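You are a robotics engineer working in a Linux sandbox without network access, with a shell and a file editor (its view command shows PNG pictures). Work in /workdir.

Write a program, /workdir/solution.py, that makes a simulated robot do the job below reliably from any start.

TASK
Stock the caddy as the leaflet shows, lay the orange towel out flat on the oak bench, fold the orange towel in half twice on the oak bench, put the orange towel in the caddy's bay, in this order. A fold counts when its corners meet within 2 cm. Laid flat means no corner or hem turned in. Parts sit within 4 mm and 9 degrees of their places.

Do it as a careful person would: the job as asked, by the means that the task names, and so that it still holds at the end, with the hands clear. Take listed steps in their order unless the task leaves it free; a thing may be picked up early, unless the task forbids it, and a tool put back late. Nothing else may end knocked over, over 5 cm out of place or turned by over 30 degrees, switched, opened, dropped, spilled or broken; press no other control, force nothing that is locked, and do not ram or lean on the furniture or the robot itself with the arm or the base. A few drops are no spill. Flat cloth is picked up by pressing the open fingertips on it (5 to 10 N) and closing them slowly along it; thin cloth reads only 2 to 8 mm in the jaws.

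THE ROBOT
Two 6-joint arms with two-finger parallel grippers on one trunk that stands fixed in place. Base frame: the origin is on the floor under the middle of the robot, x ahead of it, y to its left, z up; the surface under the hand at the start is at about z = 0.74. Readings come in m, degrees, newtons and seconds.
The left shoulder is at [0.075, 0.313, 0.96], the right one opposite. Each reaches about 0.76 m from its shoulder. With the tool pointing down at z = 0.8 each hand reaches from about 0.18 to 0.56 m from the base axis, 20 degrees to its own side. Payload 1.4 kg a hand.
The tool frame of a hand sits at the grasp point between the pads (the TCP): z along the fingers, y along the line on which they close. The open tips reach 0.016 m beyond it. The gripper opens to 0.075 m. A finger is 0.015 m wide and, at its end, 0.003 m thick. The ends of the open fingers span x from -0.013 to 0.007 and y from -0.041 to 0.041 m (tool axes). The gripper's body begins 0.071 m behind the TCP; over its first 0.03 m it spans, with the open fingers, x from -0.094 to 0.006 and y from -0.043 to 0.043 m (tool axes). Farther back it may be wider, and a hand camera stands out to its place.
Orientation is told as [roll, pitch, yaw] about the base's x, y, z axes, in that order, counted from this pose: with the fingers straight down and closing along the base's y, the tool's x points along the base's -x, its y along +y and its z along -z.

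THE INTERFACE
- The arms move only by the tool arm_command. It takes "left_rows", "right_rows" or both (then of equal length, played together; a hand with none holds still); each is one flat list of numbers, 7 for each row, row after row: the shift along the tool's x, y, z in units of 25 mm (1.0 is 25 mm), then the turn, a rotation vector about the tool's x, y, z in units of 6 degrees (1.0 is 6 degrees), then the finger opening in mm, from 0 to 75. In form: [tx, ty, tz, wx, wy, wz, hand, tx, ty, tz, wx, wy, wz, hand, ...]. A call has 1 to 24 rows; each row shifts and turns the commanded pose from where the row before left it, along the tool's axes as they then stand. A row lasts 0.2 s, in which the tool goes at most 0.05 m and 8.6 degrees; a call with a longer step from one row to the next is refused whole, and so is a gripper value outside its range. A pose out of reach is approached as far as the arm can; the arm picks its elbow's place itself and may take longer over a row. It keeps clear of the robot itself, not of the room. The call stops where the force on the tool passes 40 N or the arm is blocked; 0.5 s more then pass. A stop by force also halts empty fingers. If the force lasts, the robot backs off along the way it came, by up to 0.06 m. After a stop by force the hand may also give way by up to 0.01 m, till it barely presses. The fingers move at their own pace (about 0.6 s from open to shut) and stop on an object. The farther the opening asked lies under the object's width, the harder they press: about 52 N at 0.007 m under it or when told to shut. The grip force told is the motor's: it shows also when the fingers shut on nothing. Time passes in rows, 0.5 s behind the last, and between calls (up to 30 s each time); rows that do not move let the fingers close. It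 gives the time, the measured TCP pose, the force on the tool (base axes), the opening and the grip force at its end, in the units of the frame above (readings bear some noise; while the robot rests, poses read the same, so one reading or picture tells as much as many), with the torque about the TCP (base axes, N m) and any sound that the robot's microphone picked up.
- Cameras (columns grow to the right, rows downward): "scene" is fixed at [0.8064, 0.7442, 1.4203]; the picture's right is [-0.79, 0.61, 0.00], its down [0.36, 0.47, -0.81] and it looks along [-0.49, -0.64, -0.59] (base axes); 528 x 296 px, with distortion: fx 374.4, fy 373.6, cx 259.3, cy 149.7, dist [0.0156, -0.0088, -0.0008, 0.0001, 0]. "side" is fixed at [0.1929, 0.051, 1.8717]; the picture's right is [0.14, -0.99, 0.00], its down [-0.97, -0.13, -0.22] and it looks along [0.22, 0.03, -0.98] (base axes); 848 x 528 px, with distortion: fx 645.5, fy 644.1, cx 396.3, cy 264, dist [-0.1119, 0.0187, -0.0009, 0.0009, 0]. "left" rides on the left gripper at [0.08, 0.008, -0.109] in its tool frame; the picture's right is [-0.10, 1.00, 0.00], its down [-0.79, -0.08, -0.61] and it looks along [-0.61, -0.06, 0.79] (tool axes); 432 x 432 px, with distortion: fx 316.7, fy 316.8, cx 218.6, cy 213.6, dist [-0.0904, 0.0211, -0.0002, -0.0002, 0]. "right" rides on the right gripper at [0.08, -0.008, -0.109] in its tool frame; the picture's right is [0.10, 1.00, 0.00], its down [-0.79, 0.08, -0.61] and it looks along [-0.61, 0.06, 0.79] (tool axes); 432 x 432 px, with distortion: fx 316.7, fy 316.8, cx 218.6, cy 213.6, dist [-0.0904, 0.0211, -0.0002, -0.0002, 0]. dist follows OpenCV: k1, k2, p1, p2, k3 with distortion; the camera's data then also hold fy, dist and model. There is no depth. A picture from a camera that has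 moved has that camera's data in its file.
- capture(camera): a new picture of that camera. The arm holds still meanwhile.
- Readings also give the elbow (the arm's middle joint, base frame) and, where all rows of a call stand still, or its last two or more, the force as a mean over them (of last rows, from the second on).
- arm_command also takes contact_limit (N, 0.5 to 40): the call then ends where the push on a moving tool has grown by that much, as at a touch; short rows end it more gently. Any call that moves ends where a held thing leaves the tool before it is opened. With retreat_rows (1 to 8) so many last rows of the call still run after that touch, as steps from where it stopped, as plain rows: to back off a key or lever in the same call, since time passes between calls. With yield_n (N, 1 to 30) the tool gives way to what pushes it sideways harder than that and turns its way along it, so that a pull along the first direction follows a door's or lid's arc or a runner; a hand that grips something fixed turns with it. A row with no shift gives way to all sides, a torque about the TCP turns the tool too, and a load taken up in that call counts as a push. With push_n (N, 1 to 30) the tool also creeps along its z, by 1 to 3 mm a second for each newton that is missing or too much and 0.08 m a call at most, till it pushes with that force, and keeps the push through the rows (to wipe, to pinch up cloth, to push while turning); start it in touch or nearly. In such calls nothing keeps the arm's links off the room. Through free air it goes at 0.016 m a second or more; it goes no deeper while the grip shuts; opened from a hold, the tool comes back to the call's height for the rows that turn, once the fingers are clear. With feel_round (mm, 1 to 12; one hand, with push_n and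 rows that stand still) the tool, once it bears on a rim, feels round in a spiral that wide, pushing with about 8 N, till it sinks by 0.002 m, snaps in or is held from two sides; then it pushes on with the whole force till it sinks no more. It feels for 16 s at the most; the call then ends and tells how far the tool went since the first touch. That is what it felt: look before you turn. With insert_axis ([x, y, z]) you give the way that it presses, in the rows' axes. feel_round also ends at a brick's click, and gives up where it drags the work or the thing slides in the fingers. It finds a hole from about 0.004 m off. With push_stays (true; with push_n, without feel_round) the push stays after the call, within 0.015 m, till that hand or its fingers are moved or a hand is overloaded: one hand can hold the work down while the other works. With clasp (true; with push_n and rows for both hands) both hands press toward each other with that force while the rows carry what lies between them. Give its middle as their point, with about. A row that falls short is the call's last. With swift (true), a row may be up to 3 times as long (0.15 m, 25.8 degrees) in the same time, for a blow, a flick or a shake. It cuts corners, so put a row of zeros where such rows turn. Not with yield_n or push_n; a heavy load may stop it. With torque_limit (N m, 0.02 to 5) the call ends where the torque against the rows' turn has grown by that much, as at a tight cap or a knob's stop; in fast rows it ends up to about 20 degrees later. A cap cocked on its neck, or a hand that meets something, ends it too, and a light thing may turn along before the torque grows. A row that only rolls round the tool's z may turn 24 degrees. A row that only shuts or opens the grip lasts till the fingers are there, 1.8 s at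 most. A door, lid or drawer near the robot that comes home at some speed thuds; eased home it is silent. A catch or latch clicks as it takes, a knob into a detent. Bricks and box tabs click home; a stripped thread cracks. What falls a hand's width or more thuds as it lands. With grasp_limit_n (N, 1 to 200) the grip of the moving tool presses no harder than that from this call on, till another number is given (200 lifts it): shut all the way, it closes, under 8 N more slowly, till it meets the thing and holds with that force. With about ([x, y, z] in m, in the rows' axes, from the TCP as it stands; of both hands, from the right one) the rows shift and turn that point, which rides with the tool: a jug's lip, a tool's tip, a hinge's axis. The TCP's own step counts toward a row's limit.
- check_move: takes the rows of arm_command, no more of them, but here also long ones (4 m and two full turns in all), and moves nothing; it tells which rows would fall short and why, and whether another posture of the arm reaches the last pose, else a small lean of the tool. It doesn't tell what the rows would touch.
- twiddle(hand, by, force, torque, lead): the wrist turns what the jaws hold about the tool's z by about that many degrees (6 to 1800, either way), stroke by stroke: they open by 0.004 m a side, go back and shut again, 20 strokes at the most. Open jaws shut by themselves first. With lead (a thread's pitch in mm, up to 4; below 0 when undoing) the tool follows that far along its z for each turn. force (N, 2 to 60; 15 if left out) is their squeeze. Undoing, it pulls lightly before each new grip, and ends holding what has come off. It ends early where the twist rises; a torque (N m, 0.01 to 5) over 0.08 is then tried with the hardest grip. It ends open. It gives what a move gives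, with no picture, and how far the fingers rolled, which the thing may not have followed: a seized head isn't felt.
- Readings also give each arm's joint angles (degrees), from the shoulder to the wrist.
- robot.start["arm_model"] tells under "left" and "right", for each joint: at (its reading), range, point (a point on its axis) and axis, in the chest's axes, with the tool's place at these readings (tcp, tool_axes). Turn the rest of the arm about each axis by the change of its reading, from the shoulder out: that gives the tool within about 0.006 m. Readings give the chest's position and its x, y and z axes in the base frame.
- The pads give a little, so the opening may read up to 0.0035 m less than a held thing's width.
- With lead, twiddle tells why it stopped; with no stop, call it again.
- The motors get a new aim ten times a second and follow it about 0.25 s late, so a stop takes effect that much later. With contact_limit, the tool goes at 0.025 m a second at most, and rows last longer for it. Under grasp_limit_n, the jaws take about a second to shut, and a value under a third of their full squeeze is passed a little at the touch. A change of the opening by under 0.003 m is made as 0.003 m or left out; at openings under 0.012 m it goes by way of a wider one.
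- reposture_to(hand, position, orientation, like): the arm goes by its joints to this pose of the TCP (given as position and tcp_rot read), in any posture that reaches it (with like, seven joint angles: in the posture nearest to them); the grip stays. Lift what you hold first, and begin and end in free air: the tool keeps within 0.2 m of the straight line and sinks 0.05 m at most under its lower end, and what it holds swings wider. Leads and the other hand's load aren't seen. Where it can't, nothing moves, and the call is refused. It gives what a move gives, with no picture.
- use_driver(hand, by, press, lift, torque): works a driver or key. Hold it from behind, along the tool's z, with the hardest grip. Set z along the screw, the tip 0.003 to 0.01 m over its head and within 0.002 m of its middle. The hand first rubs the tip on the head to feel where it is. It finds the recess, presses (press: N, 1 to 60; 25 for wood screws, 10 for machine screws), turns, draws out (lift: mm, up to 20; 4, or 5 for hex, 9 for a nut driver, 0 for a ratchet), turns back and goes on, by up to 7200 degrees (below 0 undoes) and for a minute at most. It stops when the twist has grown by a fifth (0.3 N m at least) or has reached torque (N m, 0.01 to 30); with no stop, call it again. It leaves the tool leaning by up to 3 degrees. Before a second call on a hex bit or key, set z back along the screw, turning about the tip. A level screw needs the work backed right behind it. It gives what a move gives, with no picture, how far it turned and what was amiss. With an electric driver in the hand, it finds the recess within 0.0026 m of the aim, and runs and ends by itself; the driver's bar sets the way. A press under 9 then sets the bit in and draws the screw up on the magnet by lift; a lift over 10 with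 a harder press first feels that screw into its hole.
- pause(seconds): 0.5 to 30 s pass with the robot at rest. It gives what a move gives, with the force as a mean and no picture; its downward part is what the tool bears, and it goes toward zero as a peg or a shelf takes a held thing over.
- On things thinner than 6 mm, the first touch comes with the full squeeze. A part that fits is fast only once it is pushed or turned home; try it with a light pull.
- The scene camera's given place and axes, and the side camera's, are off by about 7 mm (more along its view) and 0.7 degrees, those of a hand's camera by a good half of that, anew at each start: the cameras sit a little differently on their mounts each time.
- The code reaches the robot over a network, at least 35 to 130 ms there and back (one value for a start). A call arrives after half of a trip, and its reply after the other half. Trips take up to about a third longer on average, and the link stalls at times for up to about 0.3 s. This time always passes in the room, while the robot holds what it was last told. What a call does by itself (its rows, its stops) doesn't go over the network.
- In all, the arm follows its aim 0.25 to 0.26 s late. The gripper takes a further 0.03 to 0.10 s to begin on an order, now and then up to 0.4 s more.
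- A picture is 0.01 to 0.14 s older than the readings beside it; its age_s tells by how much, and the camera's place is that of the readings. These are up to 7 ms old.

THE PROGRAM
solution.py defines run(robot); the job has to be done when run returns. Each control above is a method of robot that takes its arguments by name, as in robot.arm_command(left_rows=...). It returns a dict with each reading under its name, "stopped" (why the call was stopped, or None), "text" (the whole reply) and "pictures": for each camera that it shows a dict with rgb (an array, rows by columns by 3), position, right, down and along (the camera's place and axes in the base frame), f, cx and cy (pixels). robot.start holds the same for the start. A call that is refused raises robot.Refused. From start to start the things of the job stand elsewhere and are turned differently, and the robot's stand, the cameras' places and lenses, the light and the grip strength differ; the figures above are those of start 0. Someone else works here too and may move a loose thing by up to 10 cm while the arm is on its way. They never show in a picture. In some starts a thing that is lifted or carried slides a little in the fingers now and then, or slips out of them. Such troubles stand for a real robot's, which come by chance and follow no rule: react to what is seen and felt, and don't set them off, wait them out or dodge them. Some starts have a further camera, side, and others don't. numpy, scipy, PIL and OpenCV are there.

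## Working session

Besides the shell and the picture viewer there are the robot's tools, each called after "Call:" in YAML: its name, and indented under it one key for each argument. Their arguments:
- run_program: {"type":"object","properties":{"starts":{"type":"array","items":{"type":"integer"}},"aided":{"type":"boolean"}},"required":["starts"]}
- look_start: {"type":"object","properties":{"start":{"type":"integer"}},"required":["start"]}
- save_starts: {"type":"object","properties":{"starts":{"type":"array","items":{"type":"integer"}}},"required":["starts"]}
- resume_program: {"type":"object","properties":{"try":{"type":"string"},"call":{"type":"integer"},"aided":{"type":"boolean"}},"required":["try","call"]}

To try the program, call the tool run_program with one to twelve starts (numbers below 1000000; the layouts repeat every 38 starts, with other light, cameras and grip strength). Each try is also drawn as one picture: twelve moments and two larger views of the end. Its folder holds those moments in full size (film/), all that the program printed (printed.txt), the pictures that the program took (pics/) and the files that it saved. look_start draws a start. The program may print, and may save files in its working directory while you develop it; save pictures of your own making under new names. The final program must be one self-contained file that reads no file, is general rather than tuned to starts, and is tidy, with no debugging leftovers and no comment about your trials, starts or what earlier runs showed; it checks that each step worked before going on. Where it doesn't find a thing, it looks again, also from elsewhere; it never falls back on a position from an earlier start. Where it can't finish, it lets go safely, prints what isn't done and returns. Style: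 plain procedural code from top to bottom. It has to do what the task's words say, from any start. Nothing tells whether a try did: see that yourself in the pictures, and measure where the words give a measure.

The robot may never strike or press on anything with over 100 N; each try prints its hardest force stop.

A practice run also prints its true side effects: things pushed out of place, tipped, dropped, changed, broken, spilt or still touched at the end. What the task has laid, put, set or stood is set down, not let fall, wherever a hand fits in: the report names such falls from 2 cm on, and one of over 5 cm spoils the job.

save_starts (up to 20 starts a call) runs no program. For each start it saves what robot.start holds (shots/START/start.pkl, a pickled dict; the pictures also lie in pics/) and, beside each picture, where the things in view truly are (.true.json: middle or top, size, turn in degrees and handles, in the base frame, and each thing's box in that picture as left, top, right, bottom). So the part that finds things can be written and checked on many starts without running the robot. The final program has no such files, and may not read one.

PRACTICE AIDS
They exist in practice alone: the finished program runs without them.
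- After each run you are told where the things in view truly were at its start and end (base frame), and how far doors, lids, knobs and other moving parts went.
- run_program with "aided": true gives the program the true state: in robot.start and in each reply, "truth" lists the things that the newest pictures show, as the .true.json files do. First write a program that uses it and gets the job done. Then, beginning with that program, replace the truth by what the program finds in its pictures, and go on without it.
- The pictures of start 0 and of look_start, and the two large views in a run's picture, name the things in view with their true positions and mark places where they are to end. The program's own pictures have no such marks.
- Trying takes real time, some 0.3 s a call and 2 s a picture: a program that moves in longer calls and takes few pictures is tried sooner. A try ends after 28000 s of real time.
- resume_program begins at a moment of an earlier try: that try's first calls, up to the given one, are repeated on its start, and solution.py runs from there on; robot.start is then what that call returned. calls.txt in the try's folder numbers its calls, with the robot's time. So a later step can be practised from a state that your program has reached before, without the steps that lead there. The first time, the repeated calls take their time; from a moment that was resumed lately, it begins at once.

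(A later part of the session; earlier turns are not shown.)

```bash
cd /workdir && sed -n 1,470p src/towel.py
```

```text
# ---------------------------------------------------------------- seeing the towel

SIDE = 0.31
FINE = 0.002
CLOTH_Z = BENCH_Z + 0.003


def dark_lines(view):
    """How much darker each pixel is than what lies to both sides of it, as at a crease or a loose edge."""
    shade = np.log(cv2.GaussianBlur(view["colour"][..., :2].sum(-1), (0, 0), 1.0) + 20)
    return cv2.morphologyEx(shade, cv2.MORPH_BLACKHAT, cv2.getStructuringElement(cv2.MORPH_ELLIPSE, (11, 11)))


def cloth_map(views, middle, z=CLOTH_Z):
    """The towel as seen from above on a fine grid: how deep inside it each cell lies, its creases, and its outline, anticlockwise.

    A view that is at odds with the others is left out."""
    span = np.arange(-0.32, 0.32, FINE)
    points = np.stack(np.broadcast_arrays(middle[0] + span[:, None], middle[1] + span[None, :], z), -1)
    layers = np.array([[sample(image, pixels) for image in (view["clear"], colour_mask(view, "orange"), dark_lines(view))] for view in views for pixels in [project(view, points)]])
    clear, orange, dark = np.moveaxis(layers * (layers[:, :1] > 0.99), 1, 0)
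    odds = (clear * np.abs(orange - orange.sum(0) / np.maximum(clear.sum(0), 1))).sum((1, 2)) * FINE ** 2
    log('odds', odds.round(4))  #dev
    clear, orange, dark = (layer[odds < 0.003 + 1.6 * np.median(odds)] for layer in (clear, orange, dark))
    origin, seen, share = points[0, 0], clear.sum(0), orange.sum(0) / np.maximum(clear.sum(0), 1)
    labels, count = ndimage.label(ndimage.binary_closing(ndimage.binary_opening(share > 0.5, iterations=2), iterations=2))
    if not count or np.bincount(labels.ravel())[1:].max() * FINE ** 2 < 0.004:
        return None
    mask = ndimage.binary_erosion(ndimage.binary_fill_holes(labels == 1 + np.argmax(np.bincount(labels.ravel())[1:])))
    cells = max(cv2.findContours(mask.T.astype(np.uint8), cv2.RETR_EXTERNAL, cv2.CHAIN_APPROX_NONE)[0], key=len)[::-1, 0]
    ring = ndimage.gaussian_filter1d(cells * FINE, 1.0, axis=0, mode="wrap")
    run = np.concatenate([[0], np.cumsum(np.linalg.norm(np.roll(ring, -1, 0) - ring, axis=1))])
    outline = np.column_stack([np.interp(np.arange(0, run[-1], FINE), run[:-1], ring[:, k], period=run[-1]) for k in (0, 1)])
    return {"origin": origin, "creases": (dark > 0.06).sum(0) >= 2, "outline": origin + np.pad(outline, ((0, 0), (0, 1))), "area": mask.sum() * FINE ** 2,
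            "depth": FINE * (ndimage.distance_transform_edt(mask) - ndimage.distance_transform_edt(~mask)).astype(np.float32),
            "middle": origin + np.append(np.argwhere(mask).mean(0) * FINE, 0), "unseen": int((ndimage.binary_dilation(mask, iterations=3) & ~mask & (seen == 0)).sum())}


def depth_in(cloth, points):
    """How far inside the towel's outline the points lie."""
    return sample(cloth["depth"] + 1, (np.asarray(points) - cloth["origin"])[..., 1::-1] / FINE) - 1


def corners_of(cloth, reach=0.026):
    """The sharp corners of the outline: place, angle, and the ways along the two edges."""
    outline, k = cloth["outline"], round(reach / FINE)
    after, before = np.roll(outline, -k, 0) - outline, np.roll(outline, k, 0) - outline
    angle = np.degrees(np.arctan2(np.cross(after, before)[:, 2], (after * before).sum(1))) % 360
    sharpest = np.nonzero((angle == ndimage.minimum_filter1d(angle, 2 * k + 1, mode="wrap")) & (angle < 135))[0]
    return [{"at": outline[i] - 0.002 * unit(after[i] + before[i]), "angle": angle[i], "index": i} for i in sharpest]


def whole_hems(cloth):
    """The stretches of the outline that are straight, as long as a side and end in corners: how far each is from that, and its ends, anticlockwise."""
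    corners, hems = corners_of(cloth), []
    for a in corners:
        for b in corners:
            chord = b["at"] - a["at"]
            if abs(np.linalg.norm(chord) - SIDE) < 0.025 and max(a["angle"], b["angle"]) < 122:
                between = np.roll(cloth["outline"], -a["index"], 0)[:(b["index"] - a["index"]) % len(cloth["outline"])]
                bend = np.abs((between - a["at"]) @ cross(UP, unit(chord))).max()
                if bend < 0.025:
                    hems.append((150 * abs(np.linalg.norm(chord) - SIDE + 0.005) + 80 * bend + 0.04 * (abs(a["angle"] - 95) + abs(b["angle"] - 95)), a["at"], b["at"]))
    return hems


def box_of(cloth):
    """The four corners, anticlockwise, of the straight sides that best fit the outline."""
    outline = cloth["outline"]
    box = np.pad(cv2.boxPoints(cv2.minAreaRect((outline[:, :2] * 1000).astype(np.float32))) / 1000.0, ((0, 0), (0, 1))) + outline[0, 2] * UP
    box = box[np.argsort([bearing(corner - box.mean(0)) for corner in box])]
    normals, offsets = [], []
    for a, b in zip(box, np.roll(box, -1, 0)):
        along, inward = ((outline - a) @ np.column_stack([unit(b - a), cross(UP, unit(b - a))])).T
        own = (np.abs(along / np.linalg.norm(b - a) - 0.5) < 0.4) & (inward < 0.3 * np.linalg.norm(box - np.roll(box, 1, 0), axis=1).min())
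        slope, start = np.polyfit(along[own], inward[own], 1) if own.sum() > 5 else (0.0, 0.0)
        normals.append(cross(UP, unit(b - a)) - slope * unit(b - a))
        offsets.append(normals[-1] @ a + start)
    return np.array([np.linalg.solve([normals[k - 1], normals[k], UP], [offsets[k - 1], offsets[k], outline[0, 2]]) for k in range(4)])


def shows_as(cloth, least, most):
    """Whether the towel fills a box whose short and long sides lie between these lengths."""
    box = box_of(cloth)
    sides = np.linalg.norm(box - np.roll(box, 1, 0), axis=1).reshape(2, 2)
    sides = sides[:, np.argsort(sides.sum(0))]
    log('shape', np.round(box[:, :2], 3).tolist(), (sides.T * 1000).round().tolist(), depth_in(cloth, box).round(3), round(cloth['area'] / sides.mean(0).prod(), 3))  #dev
    return (sides > least).all() and (sides < most).all() and cloth["area"] > 0.97 * sides.mean(0).prod() and depth_in(cloth, box).min() > -0.013


def creased(cloth, depth):
    """Whether a crease or a loose edge shows farther inside the outline than this."""
    log('creases', [int((cloth["creases"] & (cloth["depth"] > d)).sum()) for d in (0.008, 0.012, 0.016, 0.02, 0.03)])  #dev
    return (cloth["creases"] & (cloth["depth"] > depth)).sum() > 12


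def is_flat(cloth):
    """Whether the towel shows as its whole square, with no corner or hem turned in."""
    return shows_as(cloth, SIDE - 0.017, SIDE + 0.016) and not creased(cloth, 0.01)


def note_towel(middle, way=heading(0), half=(SIDE / 2, SIDE / 2), height=0.05):
    state["things"]["towel"] = {"name": "towel", "at": np.array([*middle[:2], BENCH_Z]), "axes": rot(UP * math.radians(bearing(way))), "half": np.array(half), "top": BENCH_Z + height}


def see_towel(z=CLOTH_Z):
    """Both hands look down on the towel in turn. Where it isn't, they look over the bench for it."""
    for attempt in range(3):
        views, middle = [], state["things"].get("towel", {}).get("at")
        for hand in OTHER if middle is not None else ():
            park(OTHER[hand])
            state["grip"][hand] = 75.0
            for shift, tilt in ((-0.08, -15), (0.05, -5)):
                views.append(look_at(hand, middle + [shift, 0, 0], -0.6 * bearing(middle - ARM_BASE[hand]), tilt, 0.38))
        park("right")
        cloth = cloth_map([view for view in views if view], middle, z) if any(views) else None
        if cloth:
            box = box_of(cloth)
            note_towel(box.mean(0), box[1] - box[0], np.linalg.norm(box[1:3] - box[:2], axis=1) / 2)
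            CLOTHS.append(cloth); log('cloth', round(cloth['area'] / SIDE ** 2, 3), cloth['unseen'], cloth['middle'].round(3)); snap('seen', ('side',) * ('side' in state['robot'].start['pictures']) or ('scene',))  #dev
            if cloth["unseen"] < 10 or (attempt and np.linalg.norm(box.mean(0) - middle) < 0.03):
                return cloth
        else:
            park("left")
            note_heap(look_over(OUTLOOKS))
    return cloth


def edge_shift(view, start, end, outward):
    """How far outward of this line the view shows the towel's edge, or 0 if it doesn't show it."""
    steps = np.arange(-0.04, 0.04, 0.001)
    pixels = project(view, np.linspace(start, end, 16)[:, None] + steps[:, None] * outward)
    clear, orange = sample(view["clear"], pixels) > 0.99, sample(colour_mask(view, "orange"), pixels) > 0.5
    inside, beyond = (ndimage.minimum_filter1d(clear & part, 7, axis=1) for part in (orange, ~orange))
    found = np.array([steps[4 + np.argmax(row)] + 0.0005 for row in inside[:, :-8] & beyond[:, 8:] if row.any()])
    agreeing = max((found[np.abs(found - shift) < 0.003] for shift in found), key=len, default=[])
    log('edge', len(found), len(agreeing), np.round(np.mean(agreeing), 4) if len(agreeing) else '')  #dev
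    return float(np.mean(agreeing)) if len(agreeing) >= 4 else 0.0


# ---------------------------------------------------------------- handling cloth
# A hold is where the fingertips touch the cloth and how the hand is turned: x, y, z, yaw, tilt and lean.
# The tilt keeps both fingertips level; the lean raises the left one.

TIP = np.array([0.005, 0.0, 0.016])
RACK_ENDS = np.array([[x, y, -0.12] for x in (-0.094, 0.006) for y in (-0.1, 0.1)])
LOW_TILTS, HIGH_TILTS = range(-12, 43, 6), range(-11, 71, 9)
GOOD = 6.0
THINNEST = 0.0016
SIDES = {"left": 1, "right": -1}


def hold_pose(hold):
    R = rot(heading(hold[3]) * math.radians(hold[5])) @ tool_axes(hold[3], hold[4])
    return hold[:3] - R @ TIP, R


def hold_now(hand):
    p, R = tool_now(hand)
    yaw, lean, back = Rotation.from_matrix(R @ TOOL_DOWN.T).as_euler("ZXY", degrees=True)
    return np.array([*(p + R @ TIP), yaw, -back, lean])


def shifted(hold, shift):
    return hold + np.pad(shift, (0, 3))


def above(hold, height):
    return shifted(hold, height * UP)


def lead(stations, step=0.02, **options):
    """Leads the hands together through the stations, each of which gives a hold for every hand."""
    stations = [{hand: hold_now(hand) for hand in stations[0]}] + list(stations)
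    paths = {hand: [] for hand in stations[0]}
    for a, b in zip(stations, stations[1:]):
        count = max(steps_between(hold_pose(a[hand]), hold_pose(b[hand]), step) for hand in paths)
        for hand in paths:
            paths[hand] += [read_joints(hand, *hold_pose(hold)) for hold in np.linspace(a[hand], b[hand], count + 1)[1:]]
    return command(paths, **options)


def ease(hand, hold, opening=0.04):
    """The merit of a hold: the degrees that the joints have left there, or 1 for each 3 mm of clearance."""
    p, R = hold_pose(hold)
    reach, to_trunk = within_reach(hand, (p, R)), outside(*((p + RACK_ENDS @ R.T)[:, ::2] - [0.12, 0.87]).T).min()
    return min(reach, min(clearance(hand, (p, R), opening, None, ("towel", "bench")), to_trunk) / 0.003 - 2, GOOD) if reach > -8 else reach


def best_of(candidates, merits):
    """The first of the candidates whose least merit is the highest, after that merit."""
    best = -math.inf, None
    for candidate in candidates:
        least = GOOD
        for merit in merits(candidate):
            least = min(least, merit)
            if least <= best[0] + 0.1:
                break
        else:
            best = least, candidate
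        if best[0] >= GOOD:
            break
    return best


def hold_options(hand, places, tilt, tilts, opening=0.04):
    """Holds at these places, rows of cost, point, yaw and lean, with each tilt: their merits and the holds, the best first."""
    options = [(min(merit, 4 * merit) - cost - 0.04 * abs(hold[4] - tilt), hold) for cost, point, yaw, lean in places
               for hold in (np.array([*point, yaw, t, lean]) for t in tilts) for merit in [ease(hand, hold, opening)]]
    return sorted(options, key=lambda option: -option[0])[:40]


def best_station(options):
    """The holds, one from each hand's options, that suit best and keep the arms apart, after their merit."""
    if len(options) == 1:
        return next((choices[0][0], {hand: choices[0][1]}) for hand, choices in options.items())
    left, right = ([(merit, hold, arm_balls(hand, read_joints(hand, *hold_pose(hold)))) for merit, hold in options[hand]] for hand in OTHER)
    merit, a, b = max(((min(a[0], b[0]) + 0.5 * max(a[0], b[0]) + 1000 * min(apart(a[2], b[2]) - 0.022, 0), a[1], b[1]) for a in left for b in right), key=lambda choice: choice[0])
    return merit / 1.5, {"left": a, "right": b}


def station(wishes, twists=(0, -12, 12, -28, 28), leans=(1.0, 0.6, 0.3, 0.0)):
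    """The holds nearest to the wished ones that the hands can take, at the same points."""
    tilts = LOW_TILTS if min(wish[2] for wish in wishes.values()) < 0.8 else HIGH_TILTS
    merit, holds = best_station({hand: hold_options(hand, [(0.1 * abs(twist) + 0.08 * abs(lean - wish[5]), wish[:3], wish[3] + twist, lean)
                                                           for twist in twists for lean in {part * wish[5] for part in leans}], wish[4], tilts) for hand, wish in wishes.items()})
    log('station', round(merit, 1), {h[0]: np.round(v, 3).tolist() for h, v in holds.items()})  #dev
    return holds


def pinch_places(cloth, corner, yaw, opening, margin):
    """For yaws about this one, the place nearest to the corner that has both open fingertips on the cloth."""
    span = np.arange(-0.08, 0.081, 0.002)
    points, places = corner + np.stack(np.meshgrid(span, span, [0.0]), -1).reshape(-1, 3), []
    for turn in range(-165, 166, 15):
        tips = [points + s * (opening / 2 + 0.002) * heading(yaw + turn + 90) + a * heading(yaw + turn) for s in (-1, 1) for a in (-0.002, 0.004)]
        far = np.linalg.norm(points - corner, axis=1) + (np.min([depth_in(cloth, tip) for tip in tips], axis=0) < margin)
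        places.append((0.05 * abs(turn) + 150 * max(0.0, far.min() - 0.5 * opening - 1.5 * margin), points[np.argmin(far)], yaw + turn, 0.0))
    return places


def bear_on(hand, hold, force):
    """Lowers the fingers in small steps till they rest, and bears on them."""
    for _ in range(8):
        gap = hold_now(hand)[2] - hold[2]
        if gap < 0.001 or (nudge(hand, min(gap, 0.004))[2] > -0.0008 and gap < 0.003):
            break
    for push in (2.0, force):
        for _ in range(4):
            if press(hand, TIP, push)[2] > -0.0012:
                break
    log('pressed', hand, np.round((hold_now(hand) - hold) * [1000, 1000, 1000, 1, 1, 1], 1), state['reply'][hand + '_contact_force'], extra())  #dev


def touch_down(hand, hold, opening, force):
    """Sets the open fingers on the cloth. False if something is in the way or the hand doesn't get there."""
    if clearance(hand, hold_pose(hold), opening, None, ("towel", "bench")) < 0:
        log('IN THE WAY', hand, hold.round(3))  #dev
        return False
    state["grip"][hand], hover = 1000 * opening, min(hold[2] - BENCH_Z, 0.007) + 0.007
    travel(hand, hold_pose(above(hold, hover + 0.022)), ("towel",))
    lead([{hand: above(hold, hover + 0.004)}], 0.008)
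    settle(hand, hold_pose(above(hold, hover))[0], 0.0015)
    if np.linalg.norm((hold_now(hand) - above(hold, hover))[:3]) > 0.018:
        return False
    bear_on(hand, hold, force)
    return True


def rub(ways, force, opening=None):
    """Leads each hand through its holds while the fingertips bear down with this force."""
    paths = {hand: [read_joints(hand, *hold_pose(hold)) for hold in holds] for hand, holds in ways.items()}
    return command({hand: [q + give_of(hand, TIP, force, q) for q in path] for hand, path in paths.items()}, True, opening)


def closing_way(hold, way):
    """The level line along which the fingers close, pointing more or less that way."""
    return heading(hold[3] + 90) * np.sign(heading(hold[3] + 90) @ way)


def closed_to(width, hold, opening, inward, scoop):
    """The hold once the fingers have closed to this width, the inner one standing still. The hand leans on, up to the scoop's angle, to keep the outer one down."""
    first = math.radians(abs(hold[5]))
    lean = min(math.asin(min(1.0, opening * math.sin(first) / max(width, 0.001))), max(first, math.radians(scoop)))
    shift = (opening * math.cos(first) - width * math.cos(lean)) / 2 * closing_way(hold, inward)
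    return np.append(shifted(hold, shift)[:5], math.copysign(math.degrees(lean), hold[5]))


def scoop_for(hand, hold, opening, inward, most):
    """The most that the hand can lean over while its fingers close."""
    return next((scoop for scoop in range(most, 15, -8) if ease(hand, closed_to(0.014, hold, opening, inward, scoop), 0.025) > 0), 0)


def close_on(holds, opening, force, inward, most):
    """Closes the fingers slowly along the cloth; those on the inward side, if there is one, stay where they are."""
    for _ in range(3):
        ways, count = {}, int(max(width_now(hand) for hand in holds) / 0.004) + 1
        for hand, hold in holds.items():
            scoop = scoop_for(hand, hold, opening, inward, most)
            way = np.array([closed_to(width, hold, opening, inward, scoop) for width in np.linspace(width_now(hand), 0, count + 1)])
            ways[hand] = hold_now(hand) + way[1:] - way[0]
        if not (rub(ways, force, 0.0) or set_grip(holds, 0.0)):
            break
        for hand in holds:
            state["grip"][hand] = 1000 * width_now(hand)
            press(hand, TIP, force)
    for hand in holds: log('closed', hand, np.round((hold_now(hand) - holds[hand]) * [1000, 1000, 1000, 1, 1, 1], 1), state['reply'][hand + '_contact_force'], width_now(hand), 'scoop', scoop, extra())  #dev


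def has_cloth(hands, least):
    return all(width_now(hand) > least for hand in hands)


def release(ways, opening, stroke=0.0, onward=np.zeros(3), rise=0.0):
    """Opens the fingers bit by bit while the hands right themselves; of each pair only the one that is ahead along the hand's way moves.

    The other then rises by so much and strokes flat what they held, along that way and onward, and the hands go up."""
    holds = {hand: hold_now(hand) for hand in ways}
    ways = {hand: closing_way(holds[hand], way) for hand, way in ways.items()}
    stations = [{hand: shifted(hold, part * (opening - width_now(hand)) / 2 * ways[hand]) * [1, 1, 1, 1, 1, (1 - part) ** 2] for hand, hold in holds.items()}
                for part in np.linspace(0, 1, 9)[1:]]
    lead(stations, touching=True, opening=opening)
    snap('opened', ('scene',))  #dev
    risen = {hand: above(hold, rise) for hand, hold in stations[-1].items()}
    stroked = {hand: shifted(hold, stroke * (unit(ways[hand] + onward) + 0.2 * UP)) for hand, hold in risen.items()}
    if stroke:
        lead([risen] * bool(rise) + [stroked], 0.006, touching=True)
    lead([{hand: above(hold, 0.025) for hand, hold in stroked.items()}, station({hand: above(hold, 0.06) for hand, hold in stations[-1].items()}, (0,))], 0.012)


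def pinch(holds, opening, force, inward, least, scoop=0):
    """Presses the open fingers on the cloth, closes them along it and lifts a little. Lets go again if the jaws hold too little.

    Gives the holds with the fingers shut where the inner one stood, at the height at which each hand has felt the cloth."""
    if all(touch_down(hand, hold, opening, force) for hand, hold in holds.items()):
        for hand in holds: look(hand)  #dev
        felt = {hand: np.array([*(hold_now(hand) + np.pad(opening / 2 * closing_way(hold, inward), (0, 3)))[:2],
                                CLOTH_Z + np.clip(hold_now(hand)[2] - hold[2], -0.004, 0.003), *hold[3:]]) for hand, hold in holds.items()}
        close_on(holds, opening, force, inward, scoop)
        if scoop: snap('scooped', ('scene',)); [look(hand) for hand in holds]  #dev
        lead([{hand: np.array([*hold_now(hand)[:2], hold[2] + 0.01, *hold[3:]]) for hand, hold in holds.items()}], 0.004)
        if has_cloth(holds, least):
            return felt
    log('PINCH FAILED', [width_now(hand) for hand in holds])  #dev
    release({hand: -inward for hand in holds}, opening)
    return None


def carry(stations, least, step=0.015):
    """Leads the hands through the stations with the cloth. False if they lose it or don't get there."""
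    for _ in range(3):
        if not lead(stations, step, touching=True) or not has_cloth(stations[0], least):
            break
        away = [sum(np.linalg.norm((hold_now(hand) - hold)[:3]) for hand, hold in holds.items()) for holds in stations]
        stations = stations[min(int(np.argmin(away)) + 1, len(stations) - 1):]
    return has_cloth(stations[0], least) and all(np.linalg.norm((hold_now(hand) - hold)[:3]) < 0.04 for hand, hold in stations[-1].items())


def put_down(hands):
    """Lowers the hands, and what cloth they still hold, to the nearest free part of the bench, and lets go there."""
    log('PUT DOWN', [width_now(hand) for hand in hands])  #dev
    here = {hand: hold_now(hand) for hand in hands}
    shifts = sorted((np.array([x, y, 0]) for x in np.arange(-0.2, 0.21, 0.02) for y in np.arange(-0.5, 0.51, 0.02)), key=np.linalg.norm)
    places = {hand: np.array([*hold[:2], CLOTH_Z + 0.025]) for hand, hold in here.items()}
    shift = next((shift for shift in shifts for points in [shift + list(places.values())]
                  if gaps(points, ("towel", "bench")).min() > 0.06 and points[:, 0].min() > max(state["front"] + 0.04, 0.27)), shifts[0])
    if any(width_now(hand) > THINNEST for hand in hands):
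        carry([station({hand: shifted(hold, shift) for hand, hold in here.items()}),
               station({hand: np.array([*(places[hand] + shift), hold[3], 10, 0]) for hand, hold in here.items()})], -1)
    release({hand: np.zeros(3) for hand in hands}, 0.05)


# ---------------------------------------------------------------- making room

def patch_points(middle, ahead):
    span = np.linspace(-SIDE / 2, SIDE / 2, 11)
    return middle + np.array([[a, b] for a in span for b in span if max(abs(a), abs(b)) > SIDE / 2 - 0.001]) @ [ahead, cross(UP, ahead)]


def best_patch():
    """The best patch of the bench for the spread towel: its merit, its middle and the way that its far hem faces."""
    def merits(patch):
        _, middle, ahead = patch
        yield GOOD - 25 * max(0.0, middle[1] - 0.08) - 40 * max(0.0, 0.035 - middle[1])
        for without, more, liked in ((("leaflet",), 0.0, 0.04), ((), 0.008, 0.024)):
            room = gaps(patch_points(middle, ahead), ("bench", "towel") + without).min() + more
            yield min(GOOD * room / liked, (room - 0.01) / 0.0005)
        for hand, side in (("right", -1), ("left", 1)):
            holds = [np.array([*(middle + (SIDE / 2 - 0.012) * ahead + side * (SIDE / 2 - inset) * cross(UP, ahead)), bearing(ahead) - side * yaw, tilt, 0])
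                     for inset in (0.025, 0.055) for yaw, tilt in ((60, 18), (60, 30), (45, 24), (45, 30), (45, 36))]
            yield best_of(holds, lambda hold: [3 + ease(hand, hold)])[0]

    best = max(state["front"] + 0.018, 0.27)
    patches = [(abs(y - 0.05) + 0.006 * abs(turn) + 3 * abs(near - best), np.array([near + SIDE / 2 * (1 + math.sin(math.radians(abs(turn)))), y, CLOTH_Z]), heading(turn))
               for turn in (0, -6, 6, -12, 12) for near in best + np.arange(-0.035, 0.03, 0.007) if near > state["front"] + 0.008 for y in np.arange(-0.1, 0.2, 0.008)]
    merit, (_, middle, ahead) = best_of(sorted(patches, key=lambda patch: patch[0]), merits)
    return merit, middle, ahead


def see_tray():
    """Finds the tray anew."""
    park("right")
    for distance in (0.33, 0.42):
        at = state["things"]["tray"]["at"]
        views = [view for turn in (-25, 25) for view in [look_at("left", at, turn, -5, distance)] if view]
        tray = views and find_tray(views, at)
        log('tray', tray and (tray['at'].round(3), round(bearing(tray['axes'][:, 0])), round(tray['score'], 2)), TRUTH.get(NM['tray'], {}).get('centre'), TRUTH.get(NM['tray'], {}).get('yaw'))  #dev
        if tray:
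            state["things"]["tray"] = dict(tray, name="tray")
            return True
    return False


def slide_tray(goal):
    """The left hand takes the empty tray by the middle of a long wall and slides it to the goal."""
    for _ in range(3):
        tray = state["things"].pop("tray")
        shift, across = goal - tray["at"], tray["axes"][:, 1] * np.sign(tray["axes"][1, 1])
        wall = tray["at"] + (TRAY_HALF[1] - 0.003) * across + 0.007 * UP
        hold = best_of([np.array([*wall, bearing(across) - 90, tilt, 0]) for tilt in sorted(LOW_TILTS, key=abs)], lambda hold: (ease("left", hold), ease("left", shifted(hold, shift))))[1]
        state["things"]["tray"], state["grip"]["left"] = tray, 40.0
        travel("left", hold_pose(above(hold, 0.04)))
        lead([{"left": above(hold, 0.004)}], 0.008)
        settle("left", hold_pose(hold)[0], 0.0015)
        set_grip(["left"], 0.0, grasp_limit_n=200)
        log('tray held', width_now('left'), state['reply']['left_contact_force']); look('left')  #dev
        lead([{"left": shifted(hold_now("left"), shift + 0.001 * UP)}], 0.008, touching=True)
        look('left')  #dev
        set_grip(["left"], 0.03)
        lead([{"left": above(hold_now("left"), 0.05)}], 0.01)
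        tray["at"] = goal
        if see_tray() and np.linalg.norm(state["things"]["tray"]["at"] - goal) < 0.015:
            return True
    return False


def make_room():
    """Chooses the patch for the towel, and slides the tray aside if it leaves too little room."""
    seen = "tray" in state["things"] and see_tray()
    merit, *patch = best_patch()
    if seen and merit < GOOD - 0.5:
        tray = state["things"].pop("tray")
        better, *wider = best_patch()
        state["things"]["tray"] = tray
        if better > merit + 0.5:
            state["tray home"] = tray["at"]
            places = [tray["at"] + [0, y, 0] for y in np.arange(0.02, max(0.03, state["left end"] - 0.06 - tray["at"][1]), 0.01)]
            slide_tray(max(places, key=lambda at: min(gap_to_box(dict(tray, at=at), TRAY_HALF, TRAY_TOP, patch_points(*wider)).min(), 0.045)))
            merit, *patch = best_patch()
    log('patch', merit, patch)  #dev
    return patch


# ---------------------------------------------------------------- laying flat
# Two corners are pinched, and the towel is hung from them, drawn taut and led down a slope, so that its free end lands
# first. From a heap that leaves a hem straight, and hung by a whole hem the towel lies flat.

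CORNER_PINCHES = ((0.05, 0.008), (0.06, 0.012), (0.07, 0.014))
LEAST_SPAN = 0.2


def slope_to(middle, way):
    """The points of the slope on which a hanging towel is laid on the patch, clear of the leaflet and of the bench's edge."""
    top, foot = -0.19, 0.135
    if way[0] > 0.7:
        top = max(top, 0.235 - middle[0])
    if way[0] < -0.7:
        top = next((along for along in np.arange(top, -0.12, 0.005) if gaps(np.array([middle + along * way + side * cross(UP, way) for side in (-0.15, 0.15)]),
```

```bash
cd /workdir && sed -n 470,872p src/towel.py
```

```text
        top = next((along for along in np.arange(top, -0.12, 0.005) if gaps(np.array([middle + along * way + side * cross(UP, way) for side in (-0.15, 0.15)]),
                                                                          ("bench", "towel", "tray", "caddy") + SUPPLIES).min() > 0.035), -0.12)
        foot = min(top + 0.325, middle[0] - max(state["front"] + 0.035, 0.25))
    return [middle + top * way + 0.337 * UP] + [middle + (top + part * (foot - top)) * way + (0.29 - 0.285 * part) * UP for part in (0, 0.25, 0.55, 0.88, 1)]


def plan_hanging(cloth, a, b, ahead, opening, margin):
    """The holds at these two corners, after their merit, and the way that the towel is then laid."""
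    plans = [(-math.inf, None, None)]
    for corners, way in (({"left": b, "right": a}, ahead), ({"left": a, "right": b}, -ahead)):
        yaw = bearing(corners["left"] - corners["right"]) - 90
        if abs(wrap(yaw - bearing(ahead))) < 115:
            merit, holds = best_station({hand: hold_options(hand, pinch_places(cloth, corners[hand], yaw - 12 * side, opening, margin), 15, LOW_TILTS, opening)
                                         for hand, side in SIDES.items()})
            plans.append((merit - 0.01 * abs(wrap(yaw - bearing(ahead))), holds, way))
    return max(plans, key=lambda plan: plan[0])


def hang_and_lay(holds, way, middle, ahead, opening):
    """Hangs the towel from the holds and lays it on the patch, the held hem facing that way."""
    chord, start = (holds["left"] - holds["right"])[:3], (holds["left"] + holds["right"])[:3] / 2
    span, turn = np.linalg.norm(chord), wrap(bearing(ahead) + 90 - bearing(chord))
    turns = {hand: np.clip(wrap(hold[3] + turn - bearing(ahead)), -50, 50) + bearing(ahead) - hold[3] for hand, hold in holds.items()}
    slope, left = slope_to(middle, way), cross(UP, ahead)

    def pair(point, width, part=1.0):
        return station({hand: np.array([*(point + side * width / 2 * heading(bearing(chord) + part * turn)), holds[hand][3] + part * turns[hand], 25, 0]) for hand, side in SIDES.items()})

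    pivot = np.array([0.42, 0.6 * middle[1], CLOTH_Z])
    done = carry([pair(start + min(1.0, 2 * part) * (pivot - start) + height * UP, span - 0.01 * part, part)
                  for part, height in ((0.0, 0.06), (0.25, 0.16), (0.5, 0.23), (0.75, 0.28), (1.0, 0.31))] + [pair(slope[0], span - 0.01)], THINNEST, 0.02)
    snap('hung', ('scene',))  #dev
    if done:
        top = pair(slope[0], span + 0.02)
        for wanted in np.arange(span, 0.45, 0.012):
            lead([{hand: shifted(top[hand], side * (wanted - span - 0.02) / 2 * left) for hand, side in SIDES.items()}], touching=True)
            taut = np.linalg.norm((hold_now("left") - hold_now("right"))[:3])
            log('span', round(wanted, 3), round(taut, 4), width_now('left'), width_now('right'))  #dev
            if wanted - taut > 0.011 or not has_cloth(holds, THINNEST):
                break
        snap('taut', ('scene',))  #dev
        done = carry([pair(point, min(taut, SIDE)) for point in slope[1:]], -1, 0.02)
        snap('lain', ('scene',))  #dev
    if done:
        release({hand: side * left for hand, side in SIDES.items()}, opening, 0.022, way)
    else:
        put_down(holds)
    note_towel(middle, ahead)


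def draw_out(cloth, facing, middle, opening, margin):
    """One hand takes the corner that faces this way and draws the towel out long across the patch. False if it catches nothing."""
    plans = []
    for turn in (0, 90, 180, 270):
        corner = cloth["outline"][np.argmax(cloth["outline"] @ heading(facing + turn))]
        for hand in OTHER:
            merit, hold = hold_options(hand, pinch_places(cloth, corner, bearing(corner - ARM_BASE[hand]), opening, margin), 15, LOW_TILTS, opening)[0]
            plans.append((min(merit, 0.1 * merit) - 0.01 * turn, hand, hold))
    _, hand, hold = max(plans, key=lambda plan: plan[0])
    log('draw out', hand, hold.round(3))  #dev
    if not pinch({hand: hold}, opening, 8, np.zeros(3), THINNEST):
        return False
    way = heading(90 * SIDES[hand])
    slope = [np.array([*point, bearing(point - ARM_BASE[hand]), 20, 0]) for point in slope_to(np.array([0.42, *middle[1:]]), way)]
    lifted = [shifted(hold, part * (slope[0] - hold)[:3] * [1, 1, 0] + height * UP) for part, height in ((0, 0.08), (0.1, 0.22), (0.3, 0.32))]
    if carry([station({hand: step}) for step in lifted + slope], THINNEST, 0.02):
        release({hand: way}, opening)
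    else:
        put_down([hand])
    note_towel(middle)
    return True


def corner_pairs(cloth, facing, held):
    """Pairs of corners to hang the towel by, after their faults: whole hems, best the far one but not the one last held, and the outermost corners to each side."""
    pairs = [(fault + np.interp(out[0], (-1, 0, 1), (2, 4, 0)) + 6 * (held is not None and out @ held > 0.7), a, b) for fault, a, b in whole_hems(cloth) for out in [cross(unit(b - a), UP)]]
    points = np.array([corner["at"] for corner in corners_of(cloth)] if len(corners_of(cloth)) > 2 else cloth["outline"])
    for quarter in range(4):
        ends = [points[np.argmax(points @ np.array([heading(facing + 90 * quarter + side) for side in (-spread, spread)]).T, axis=0)] for spread in (45, 65, 85)]
        pairs += [(11 + 2 * quarter, a, b) for a, b in ends if np.linalg.norm(b - a) > LEAST_SPAN][:1]
    return sorted(pairs, key=lambda pair: pair[0])


def plan_laying(cloth, facing, held, missed, ahead, opening, margin):
    """The best holds to hang the towel by, and the way to lay it, or None if the hands can't well take any. Pairs that were missed come last."""
    plans = []
    for fault, a, b in corner_pairs(cloth, facing, held):
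        fault += 4 * sum(np.linalg.norm((a + b) / 2 - place) < 0.04 for place in missed[1:])
        if not plans or 0.3 * GOOD - fault > max(plan[0] for plan in plans):
            merit, holds, way = plan_hanging(cloth, a, b, ahead, opening, margin)
            plans += [(min(merit, 0.3 * merit) - fault, holds, way)] * bool(merit > -5)
            log('pair', round(fault, 1), a[:2].round(3), b[:2].round(3), round(merit, 1), holds and {h[0]: v[[0, 1, 3, 4]].round(3).tolist() for h, v in holds.items()})  #dev
    return max(plans, key=lambda plan: plan[0], default=(0, None, None))[1:]


def is_ready(cloth, middle, ahead, passes):
    """Whether the towel lies flat on its patch, with room round it to be folded. Less is asked with each pass that was made."""
    planned, room = (gaps(points, ("bench", "towel", "leaflet")).min() for points in (patch_points(middle, ahead), cloth["outline"]))
    log('room', round(planned, 3), round(room, 3), round(cloth["outline"][:, 0].min() - state["front"], 3))  #dev
    return (is_flat(cloth) and cloth["area"] > (1.008 - 0.003 * passes) * SIDE ** 2 and np.linalg.norm(cloth["middle"] - middle) < 0.04
            and room > min(planned - 0.01, 0.024) - 0.002 * passes and cloth["outline"][:, 0].min() > state["front"] - 0.012 - 0.002 * passes)


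def lay_flat(middle, ahead):
    """Spreads the towel on the patch. Gives it as it is then seen, or None."""
    missed, held = [], None
    for count in range(20):
        cloth = see_towel()
        if not cloth or is_ready(cloth, middle, ahead, count):
            return cloth
        opening, margin = CORNER_PINCHES[len(missed) % 3]
        holds, way = plan_laying(cloth, 15 + 90 * (count - len(missed)), held, missed, ahead, opening, margin)
        if not holds or len(missed) > 3 or cloth["area"] < 0.32 * SIDE ** 2:
            missed, held = [] if draw_out(cloth, 225 + 90 * (count - len(missed)), middle, opening, margin) else missed + [cloth["middle"]], None
        elif felt := pinch(holds, opening, 8, np.zeros(3), THINNEST):
            snap('pinched', ('scene',))  #dev
            hang_and_lay(felt, way, middle, ahead, 0.05)
            missed, held = [], way
        else:
            missed.append((holds["left"] + holds["right"])[:3] / 2)
    return None


def open_strip(cloth, middle, ahead):
    """Hangs the once folded towel by the near corners of its top layer alone, and lays it on the patch."""
    box, opening = box_of(cloth), 0.04
    first = int(np.argmin(box[:, 0] + np.roll(box[:, 0], -1)))
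    for _ in range(4):
        merit, holds, way = plan_hanging(cloth, box[first], box[(first + 1) % 4], ahead, opening, 0.016)
        log('open strip', opening, round(merit, 1), holds)  #dev
        if merit < -5:
            return
        felt = pinch(holds, opening, 7, np.zeros(3), THINNEST)
        if felt and max(width_now(hand) for hand in holds) < 0.0058:
            snap('pinched', ('scene',))  #dev
            return hang_and_lay(felt, way, middle, ahead, 0.05)
        if felt:
            log('THICK')  #dev
            release({hand: np.zeros(3) for hand in holds}, opening)
        opening += -0.005 if felt else 0.004


# ---------------------------------------------------------------- folding
# A hem is pinched across, with the outer finger on the bench just beyond it, so that only a curl stands in the jaws.
# It is carried over in an arc, and the hand leans on to lay that curl out flat.

ARC = ((0.14, 0.045), (0.37, 0.08), (0.63, 0.08), (0.84, 0.05), (0.97, 0.012), (1.0, 0.0))
PLY = 0.006
# By the number of layers: the opening, the push, how far beyond the hem and how much lower the outer fingertip stands,
# how far the hand leans over as it closes, and the least that the shut jaws read when they hold them all.
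PINCHES = {1: {"opening": 0.048, "push": 7, "beyond": 0.005, "step": 0.0035, "scoop": 0, "least": THINNEST},
           2: {"opening": 0.054, "push": 12, "beyond": 0.006, "step": 0.0075, "scoop": 0, "least": 0.0035},
           4: {"opening": 0.074, "push": 12, "beyond": 0.008, "step": 0.013, "scoop": 32, "least": 0.007}}


def leaning(yaw, way, angle):
    """The lean that lays the hand over toward the way."""
    return -angle * float(heading(yaw + 90) @ way)


def edge_options(hand, cloth, points, outward, twists, how):
    """Holds across the towel's edge at one of these points and with one of these twists, the first liked best."""
    opening, places = how["opening"], []
    for rank, point in enumerate(points):
        edge = point + np.clip(depth_in(cloth, [point])[0], -0.01, 0.01) * outward
        for order, twist in enumerate(twists):
            out = heading(bearing(outward) + twist)
            middle = np.array([*(edge + (how["beyond"] / (out @ outward) - opening / 2) * out)[:2], BENCH_Z + how["step"] / 2])
            places += [(0.8 * rank + 0.6 * order, middle, yaw, leaning(yaw, out, math.degrees(how["step"] / opening))) for yaw in wrap(bearing(out) + np.array([-90, 90]))]
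    options = hold_options(hand, places, 10, LOW_TILTS, opening)
    return sorted(((merit - 0.15 * (how["scoop"] - scoop_for(hand, hold, opening, -outward, how["scoop"])), hold) for merit, hold in options), key=lambda option: -option[0])


def pinch_hem(holds, inward, how):
    return pinch(holds, how["opening"], how["push"], inward, how["least"], how["scoop"])


def mirrored(vector, way):
    return vector - 2 * (vector @ way) * way


def arc(holds, ends, way, parts):
    """The stations on which the hands carry a hem over to the ends."""
    stations = []
    for part, height in parts:
        wishes = {}
        for hand, hold in holds.items():
            yaw = hold[3] + part * wrap(bearing(mirrored(heading(hold[3]), way)) - hold[3])
            wishes[hand] = np.array([*(hold[:3] + part * (ends[hand] - hold[:3]) + height * UP), yaw, min(hold[4], 20), leaning(yaw, way, 35 * part)])
        stations.append(station(wishes))
    return stations


def turn_over(holds, ends, way, layers, edges):
    """Carries the held hem over to lie at the ends. Twice on the way each hand looks at the edges, rows of two ends and the way outward, that it is to meet."""
    ends = {hand: np.array([*end[:2], holds[hand][2] + 2 * layers * PLY]) for hand, end in ends.items()}
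    moved = {hand: np.zeros(3) for hand in holds}
    for parts, step, most in ((ARC[:4], 0.015, 0.04), (ARC[4:5], 0.01, 0.015), (ARC[5:], 0.006, 0)):
        stations = arc(holds, {hand: end + moved[hand] for hand, end in ends.items()}, way, parts)
        if not carry(stations, 0.7 * PINCHES[layers]["least"], step):
            return put_down(holds)
        for hand in holds if most else ():
            view = look(hand)
            for start, end, outward in edges[hand]:
                moved[hand] += np.clip(edge_shift(view, start + moved[hand], end + moved[hand], outward), -most, most) * outward
        if most: snap('over' if most > 0.02 else 'low', ('scene',))  #dev
    for hand, hold in stations[-1].items():
        settle(hand, hold_pose(hold)[0], 0.002)
        log('down', hand, np.round(hold_now(hand), 4), np.round(hold, 4)); look(hand)  #dev
    snap('down', ('scene',))  #dev
    release({hand: way for hand in holds}, PINCHES[layers]["opening"] + 0.012, 0.03, rise=0.006 * (layers == 1))


def fold_once(cloth, misses):
    """Both hands take the far corners and lay them on the near ones. False if they don't catch them.

    The top layer is laid a little to the right: it is the inner one of the second fold, and then comes out longer on the left."""
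    box = box_of(cloth)
    near, far = (dict(zip(("right", "left"), sorted(part, key=lambda corner: corner[1]))) for part in np.split(box[np.argsort(box[:, 0])], 2))
    way = unit(sum(near.values()) - sum(far.values()))
    outward = {hand: unit(far[hand] - far[OTHER[hand]]) for hand in far}
    how = dict(PINCHES[1], opening=PINCHES[1]["opening"] + 0.006 * misses)
    merit, holds = best_station({hand: edge_options(hand, cloth, far[hand] - np.outer((0.01, 0.025, 0.045), outward[hand]), -way, side * np.array([45, 37, 55, 30]), how)
                                 for hand, side in SIDES.items()})
    log('fold1', round(merit, 1), holds)  #dev
    holds = pinch_hem(holds, way, how)
    if holds:
        log('holds', holds); snap('1pinched', ('scene',))  #dev
        aims = {"left": 0.004 * way + 0.007 * outward["right"], "right": 0.010 * way + 0.014 * outward["right"]}
        ends = {hand: near[hand] + mirrored(hold[:3] - far[hand], way) + aims[hand] for hand, hold in holds.items()}
        edges = {hand: [(corner - 0.01 * outward[hand], corner - 0.05 * outward[hand], way), (corner - 0.006 * way, corner - 0.036 * way, outward[hand])] for hand, corner in near.items()}
        note_towel(box.mean(0) + SIDE / 4 * way, way, (SIDE / 4, SIDE / 2))
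        turn_over(holds, ends, way, 1, edges)
    return bool(holds)


def fold_again(cloth, misses):
    """One hand takes the strip's left end, near its loose corners, and lays it on the right end. False if it doesn't catch both layers."""
    box = box_of(cloth)
    met, taken = (part[np.argsort(part[:, 0])] for part in np.split(box[np.argsort(box[:, 1])], 2))
    way, across, plans = unit(met.mean(0) - taken.mean(0)), unit(met[1] - met[0]), []
    how = dict(PINCHES[2], opening=PINCHES[2]["opening"] + 0.006 * misses)
    for hand in OTHER:
        merit, hold = edge_options(hand, cloth, taken[0] + np.outer((0.042, 0.06, 0.078), unit(taken[1] - taken[0])), -way, (0, -12, 12), how)[0]
        ends = [(0.06 * (30 - lean), met[0] + mirrored(hold[:3] - taken[0], way) + 0.025 * UP, hold[3], leaning(hold[3], way, lean)) for lean in (30, 15, 0)]
        plans.append((min(merit, hold_options(hand, ends, 10, LOW_TILTS)[0][0]), hand, hold))
    log('fold2', how['opening'], [(round(p[0], 1), p[1], p[2].round(3)) for p in plans])  #dev
    _, hand, hold = max(plans, key=lambda plan: plan[0])
    holds = pinch_hem({hand: hold}, way, how)
    if holds:
        log('holds', holds); snap('2pinched', ('scene',))  #dev
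        note_towel(box.mean(0) + SIDE / 4 * way, way, (SIDE / 4, SIDE / 4))
        end = met[0] + mirrored(holds[hand][:3] - taken[0], way) - 0.003 * way - 0.002 * across
        turn_over(holds, {hand: end}, way, 2, {hand: [(met[0] + 0.008 * across, met[0] + 0.06 * across, way), (met[0] - 0.006 * way, met[0] - 0.036 * way, -across)]})
    return bool(holds)


def unfold(cloth, misses):
    """One hand takes the upper half of the twice folded towel by its hems and turns it back. False if it doesn't catch just these two."""
    box = box_of(cloth)
    taken, fold = (part[np.argsort(part[:, 0])] for part in np.split(box[np.argsort(box[:, 1])], 2))
    way, plans = unit(fold.mean(0) - taken.mean(0)), []
    how = dict(PINCHES[4], opening=0.056 + 0.004 * misses, beyond=0.004, step=0.008, scoop=0, least=0.0055)
    for hand in OTHER:
        merit, hold = edge_options(hand, cloth, taken[0] + np.outer((0.06, 0.078), unit(taken[1] - taken[0])), -way, (0, -12, 12), how)[0]
        end = hold[:3] + (SIDE - 2 * how["opening"] + 0.01) * way
        plans.append((min(merit, hold_options(hand, [(0, end + 0.015 * UP, hold[3], 0)], 10, LOW_TILTS)[0][0]), hand, above(hold, 0.005), end))
    log('unfold', [(round(p[0], 1), p[1], p[2].round(3)) for p in plans])  #dev
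    _, hand, hold, end = max(plans, key=lambda plan: plan[0])
    park(OTHER[hand])
    holds = pinch_hem({hand: hold}, way, how)
    if holds and has_cloth(holds, 0.0115):
        log('THICK')  #dev
        release({hand: -way}, how["opening"])
        return False
    if holds:
        snap('upinched', ('scene',))  #dev
        note_towel(fold.mean(0), way, (SIDE / 2, SIDE / 4))
        if carry(arc(holds, {hand: np.array([*end[:2], holds[hand][2] + 2 * PLY])}, way, ARC), THINNEST):
            release({hand: way}, 0.066, 0.04)
        else:
            put_down(holds)
    return bool(holds)


# ---------------------------------------------------------------- stowing
# The folded towel is pinched across the side where its four hems lie, so that none of them can slide. It hangs from there,
# is carried over the supplies and led down a ramp into the bay, so that its last fold lands first.

HANGING = 0.16
RAMP = ((0.0, 0.19), (-0.08, 0.17), (-0.085, 0.135), (-0.04, 0.085), (0.005, 0.04), (0.02, 0.024))


def bay_middle():
    caddy = state["things"]["caddy"]
    if VAR['bench'] is not None: return VAR['bench']  #dev
    return np.array([*(caddy["at"] + caddy["axes"][:, :2] @ BAY_MIDDLE[:2])[:2], CADDY_FLOOR])


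def hem_options(cloth):
    """The right hand's holds across the four hems of the folded towel, and the way that these face."""
    box = box_of(cloth)
    hems = sorted(box[np.argsort({'hems': box[:, 1], 'crease': -box[:, 0], 'spine': -box[:, 1]}[VAR['side']])[:2]], key=lambda corner: corner[0] + corner[1])
    outward = unit(sum(hems) / 2 - box.mean(0))
    points = hems[0] + np.outer((VAR['near'], 0.078), unit(hems[1] - hems[0]))
    return edge_options("right", cloth, points, outward, (0,), PINCHES[4]), outward


def shove(cloth):
    """Sets the open fingers on the folded towel and slides it to the left, away from the supplies."""
    start, shift = np.array([*cloth["middle"][:2], BENCH_Z + PINCHES[4]["step"]]), 0.09 * heading(90)
    options = [(hand, np.array([*start, yaw, tilt, 0])) for yaw in (0, -20, 20, -40, 40) for tilt in sorted(LOW_TILTS, key=abs) for hand in ("right", "left")]
    hand, hold = best_of(options, lambda option: (ease(option[0], shifted(option[1], part * shift), 0.07) for part in (0, 1)))[1]
    log('shove', hand, hold.round(3))  #dev
    park(OTHER[hand])
    if touch_down(hand, hold, 0.07, 5):
        rub({hand: [shifted(hold_now(hand), part * shift) for part in np.linspace(0, 1, 16)[1:]]}, 5)
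        note_towel(start + shift, half=(SIDE / 4, SIDE / 4))
    lead([{hand: above(hold_now(hand), 0.05)}], 0.008)


def ramp_into_bay(hold, turn, way, aside):
    """The holds on the ramp, after their merit. Each keeps the tilt with which the towel was taken as far as the arm's reach lets it."""
    merits, ramp = [], []
    for ahead, height in RAMP:
        steps = [np.array([*(bay_middle() + ahead * way + aside * cross(UP, way) + height * UP), hold[3] + turn, hold[4] + more, 0]) for more in (0, 6, -6, 12, -12, 21, 30)]
        merit, step = best_of(steps, lambda step: [min(GOOD, merit + 2, 4 * merit + 2) - (0.06 + 0.003 / height) * abs(step[4] - hold[4])
                                                   for merit in [ease("right", step, PINCHES[4]["opening"] if height < 0.03 else 0.04)]])
        merits.append(merit)
        ramp.append(step)
    return min(merits), ramp


def plan_stowing(cloth):
    """The right hand's way with the folded towel: the holds from its hems up, those on the ramp, and the way that the hems face now and then."""
    (options, outward), along, plans = hem_options(cloth), bearing(state["things"]["caddy"]["axes"][:, 0]), []
    along = bearing(outward) if VAR['bench'] is not None else along  #dev
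    for merit, hold in options:
        lifted = [shifted(hold, height * UP - back * outward) * [1, 1, 1, 1, 1, 0] for back, height in ((0.03, 0.08), (0.05, 0.17))]
        merit, aside = min(merit, 2 * ease("right", lifted[-1]) + 4), (hold[:3] - box_of(cloth).mean(0)) @ cross(UP, outward)
        for quarter in range(4):
            way = heading(along + 90 * quarter)
            turn = wrap(bearing(way) - bearing(outward))
            if abs(turn) < 120 and merit + GOOD > max((plan[0] for plan in plans), default=-math.inf):
                least, ramp = ramp_into_bay(hold, turn, way, aside)
                plans.append((merit + least - 0.01 * abs(turn) - 2 * (quarter % 2), [hold] + lifted, ramp, way))
    merit, holds, ramp, way = max(plans, key=lambda plan: plan[0])
    for hold, most in zip(ramp[-3:], (VAR['lean'] * 0.5, VAR['lean'], VAR['lean'])):
        hold[5] = next((lean for part in (1, 0.7, 0.4) for lean in [leaning(hold[3], way, part * most)] if ease("right", np.append(hold[:5], lean)) > 2), 0)
    log('stow', VAR['near'], round(merit, 1), holds[0].round(3), way.round(2), ramp[-1].round(3), [step[4] for step in ramp])  #dev
    return holds, ramp, outward, way


def over_supplies(start, end):
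    """The stations on which the hanging towel passes over the supplies that stand between these two holds."""
    line = np.linspace(start[:2], end[:2], 20)
    tops = [CADDY_FLOOR + HEIGHTS[name] for name in SUPPLIES if np.linalg.norm(line - hole_of(name)[:2], axis=1).min() < 0.125]
    tops = [] if VAR['bench'] is not None else tops  #dev
    return [station({"right": np.array([*point, max(tops) + HANGING, start[3], start[4], 0])}, (0, -15, 15, -30, 30, -50, 50)) for point in line[[0, 10, 19]]] if tops else []


def stow(cloth):
    """The right hand carries the twice folded towel into the caddy's bay. False if it doesn't catch all the layers."""
    (hold, *lifted), ramp, outward, way = plan_stowing(cloth)
    least = PINCHES[4]["least"] / 2
    if not pinch_hem({"right": hold}, -outward, PINCHES[4]):
        return False
    snap('3pinched', ('scene',))  #dev
    done = carry([{"right": step} for step in lifted], least)
    snap('3up', ('scene',)); look('right')  #dev
    done = done and carry(over_supplies(lifted[-1], ramp[0]) + [{"right": ramp[0]}], least, 0.02)
    if done and carry([{"right": step} for step in ramp[1:]], least, 0.01):
        snap('3down', ('scene',)); look('right')  #dev
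        release({"right": way}, PINCHES[4]["opening"])
        note_towel(bay_middle(), way, (SIDE / 4, SIDE / 4))
    else:
        put_down(["right"])
    return True


def see_stowed():
    """The towel as the right hand sees it in the bay, or None."""
    park("left")
    state["grip"]["right"] = 75.0
    views = [look_at("right", bay_middle(), turn, tilt, 0.33) for turn, tilt in ((0, -15), (-50, -10), (50, -10))]
    return cloth_map([view for view in views if view], bay_middle(), CADDY_FLOOR + 2 * PLY) if any(views) else None


def is_stowed(cloth):
    """Whether the towel lies folded within the bay."""
    reach = np.abs(((cloth["outline"] - bay_middle()) @ state["things"]["caddy"]["axes"])[:, :2]).max(0)
    log('bay', (reach - BAY_HALF).round(3))  #dev
    return (reach < BAY_HALF + 0.006).all() and is_packet(cloth)


def is_strip(cloth):
    """Whether the towel shows as folded in half, corner on corner."""
    return shows_as(cloth, (0.144, SIDE - 0.017), (0.168, SIDE + 0.022)) and not creased(cloth, 0.026)


def is_packet(cloth):
    """Whether the towel shows as folded in half twice, corner on corner."""
    return shows_as(cloth, 0.135, 0.185) and not creased(cloth, 0.034)
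```

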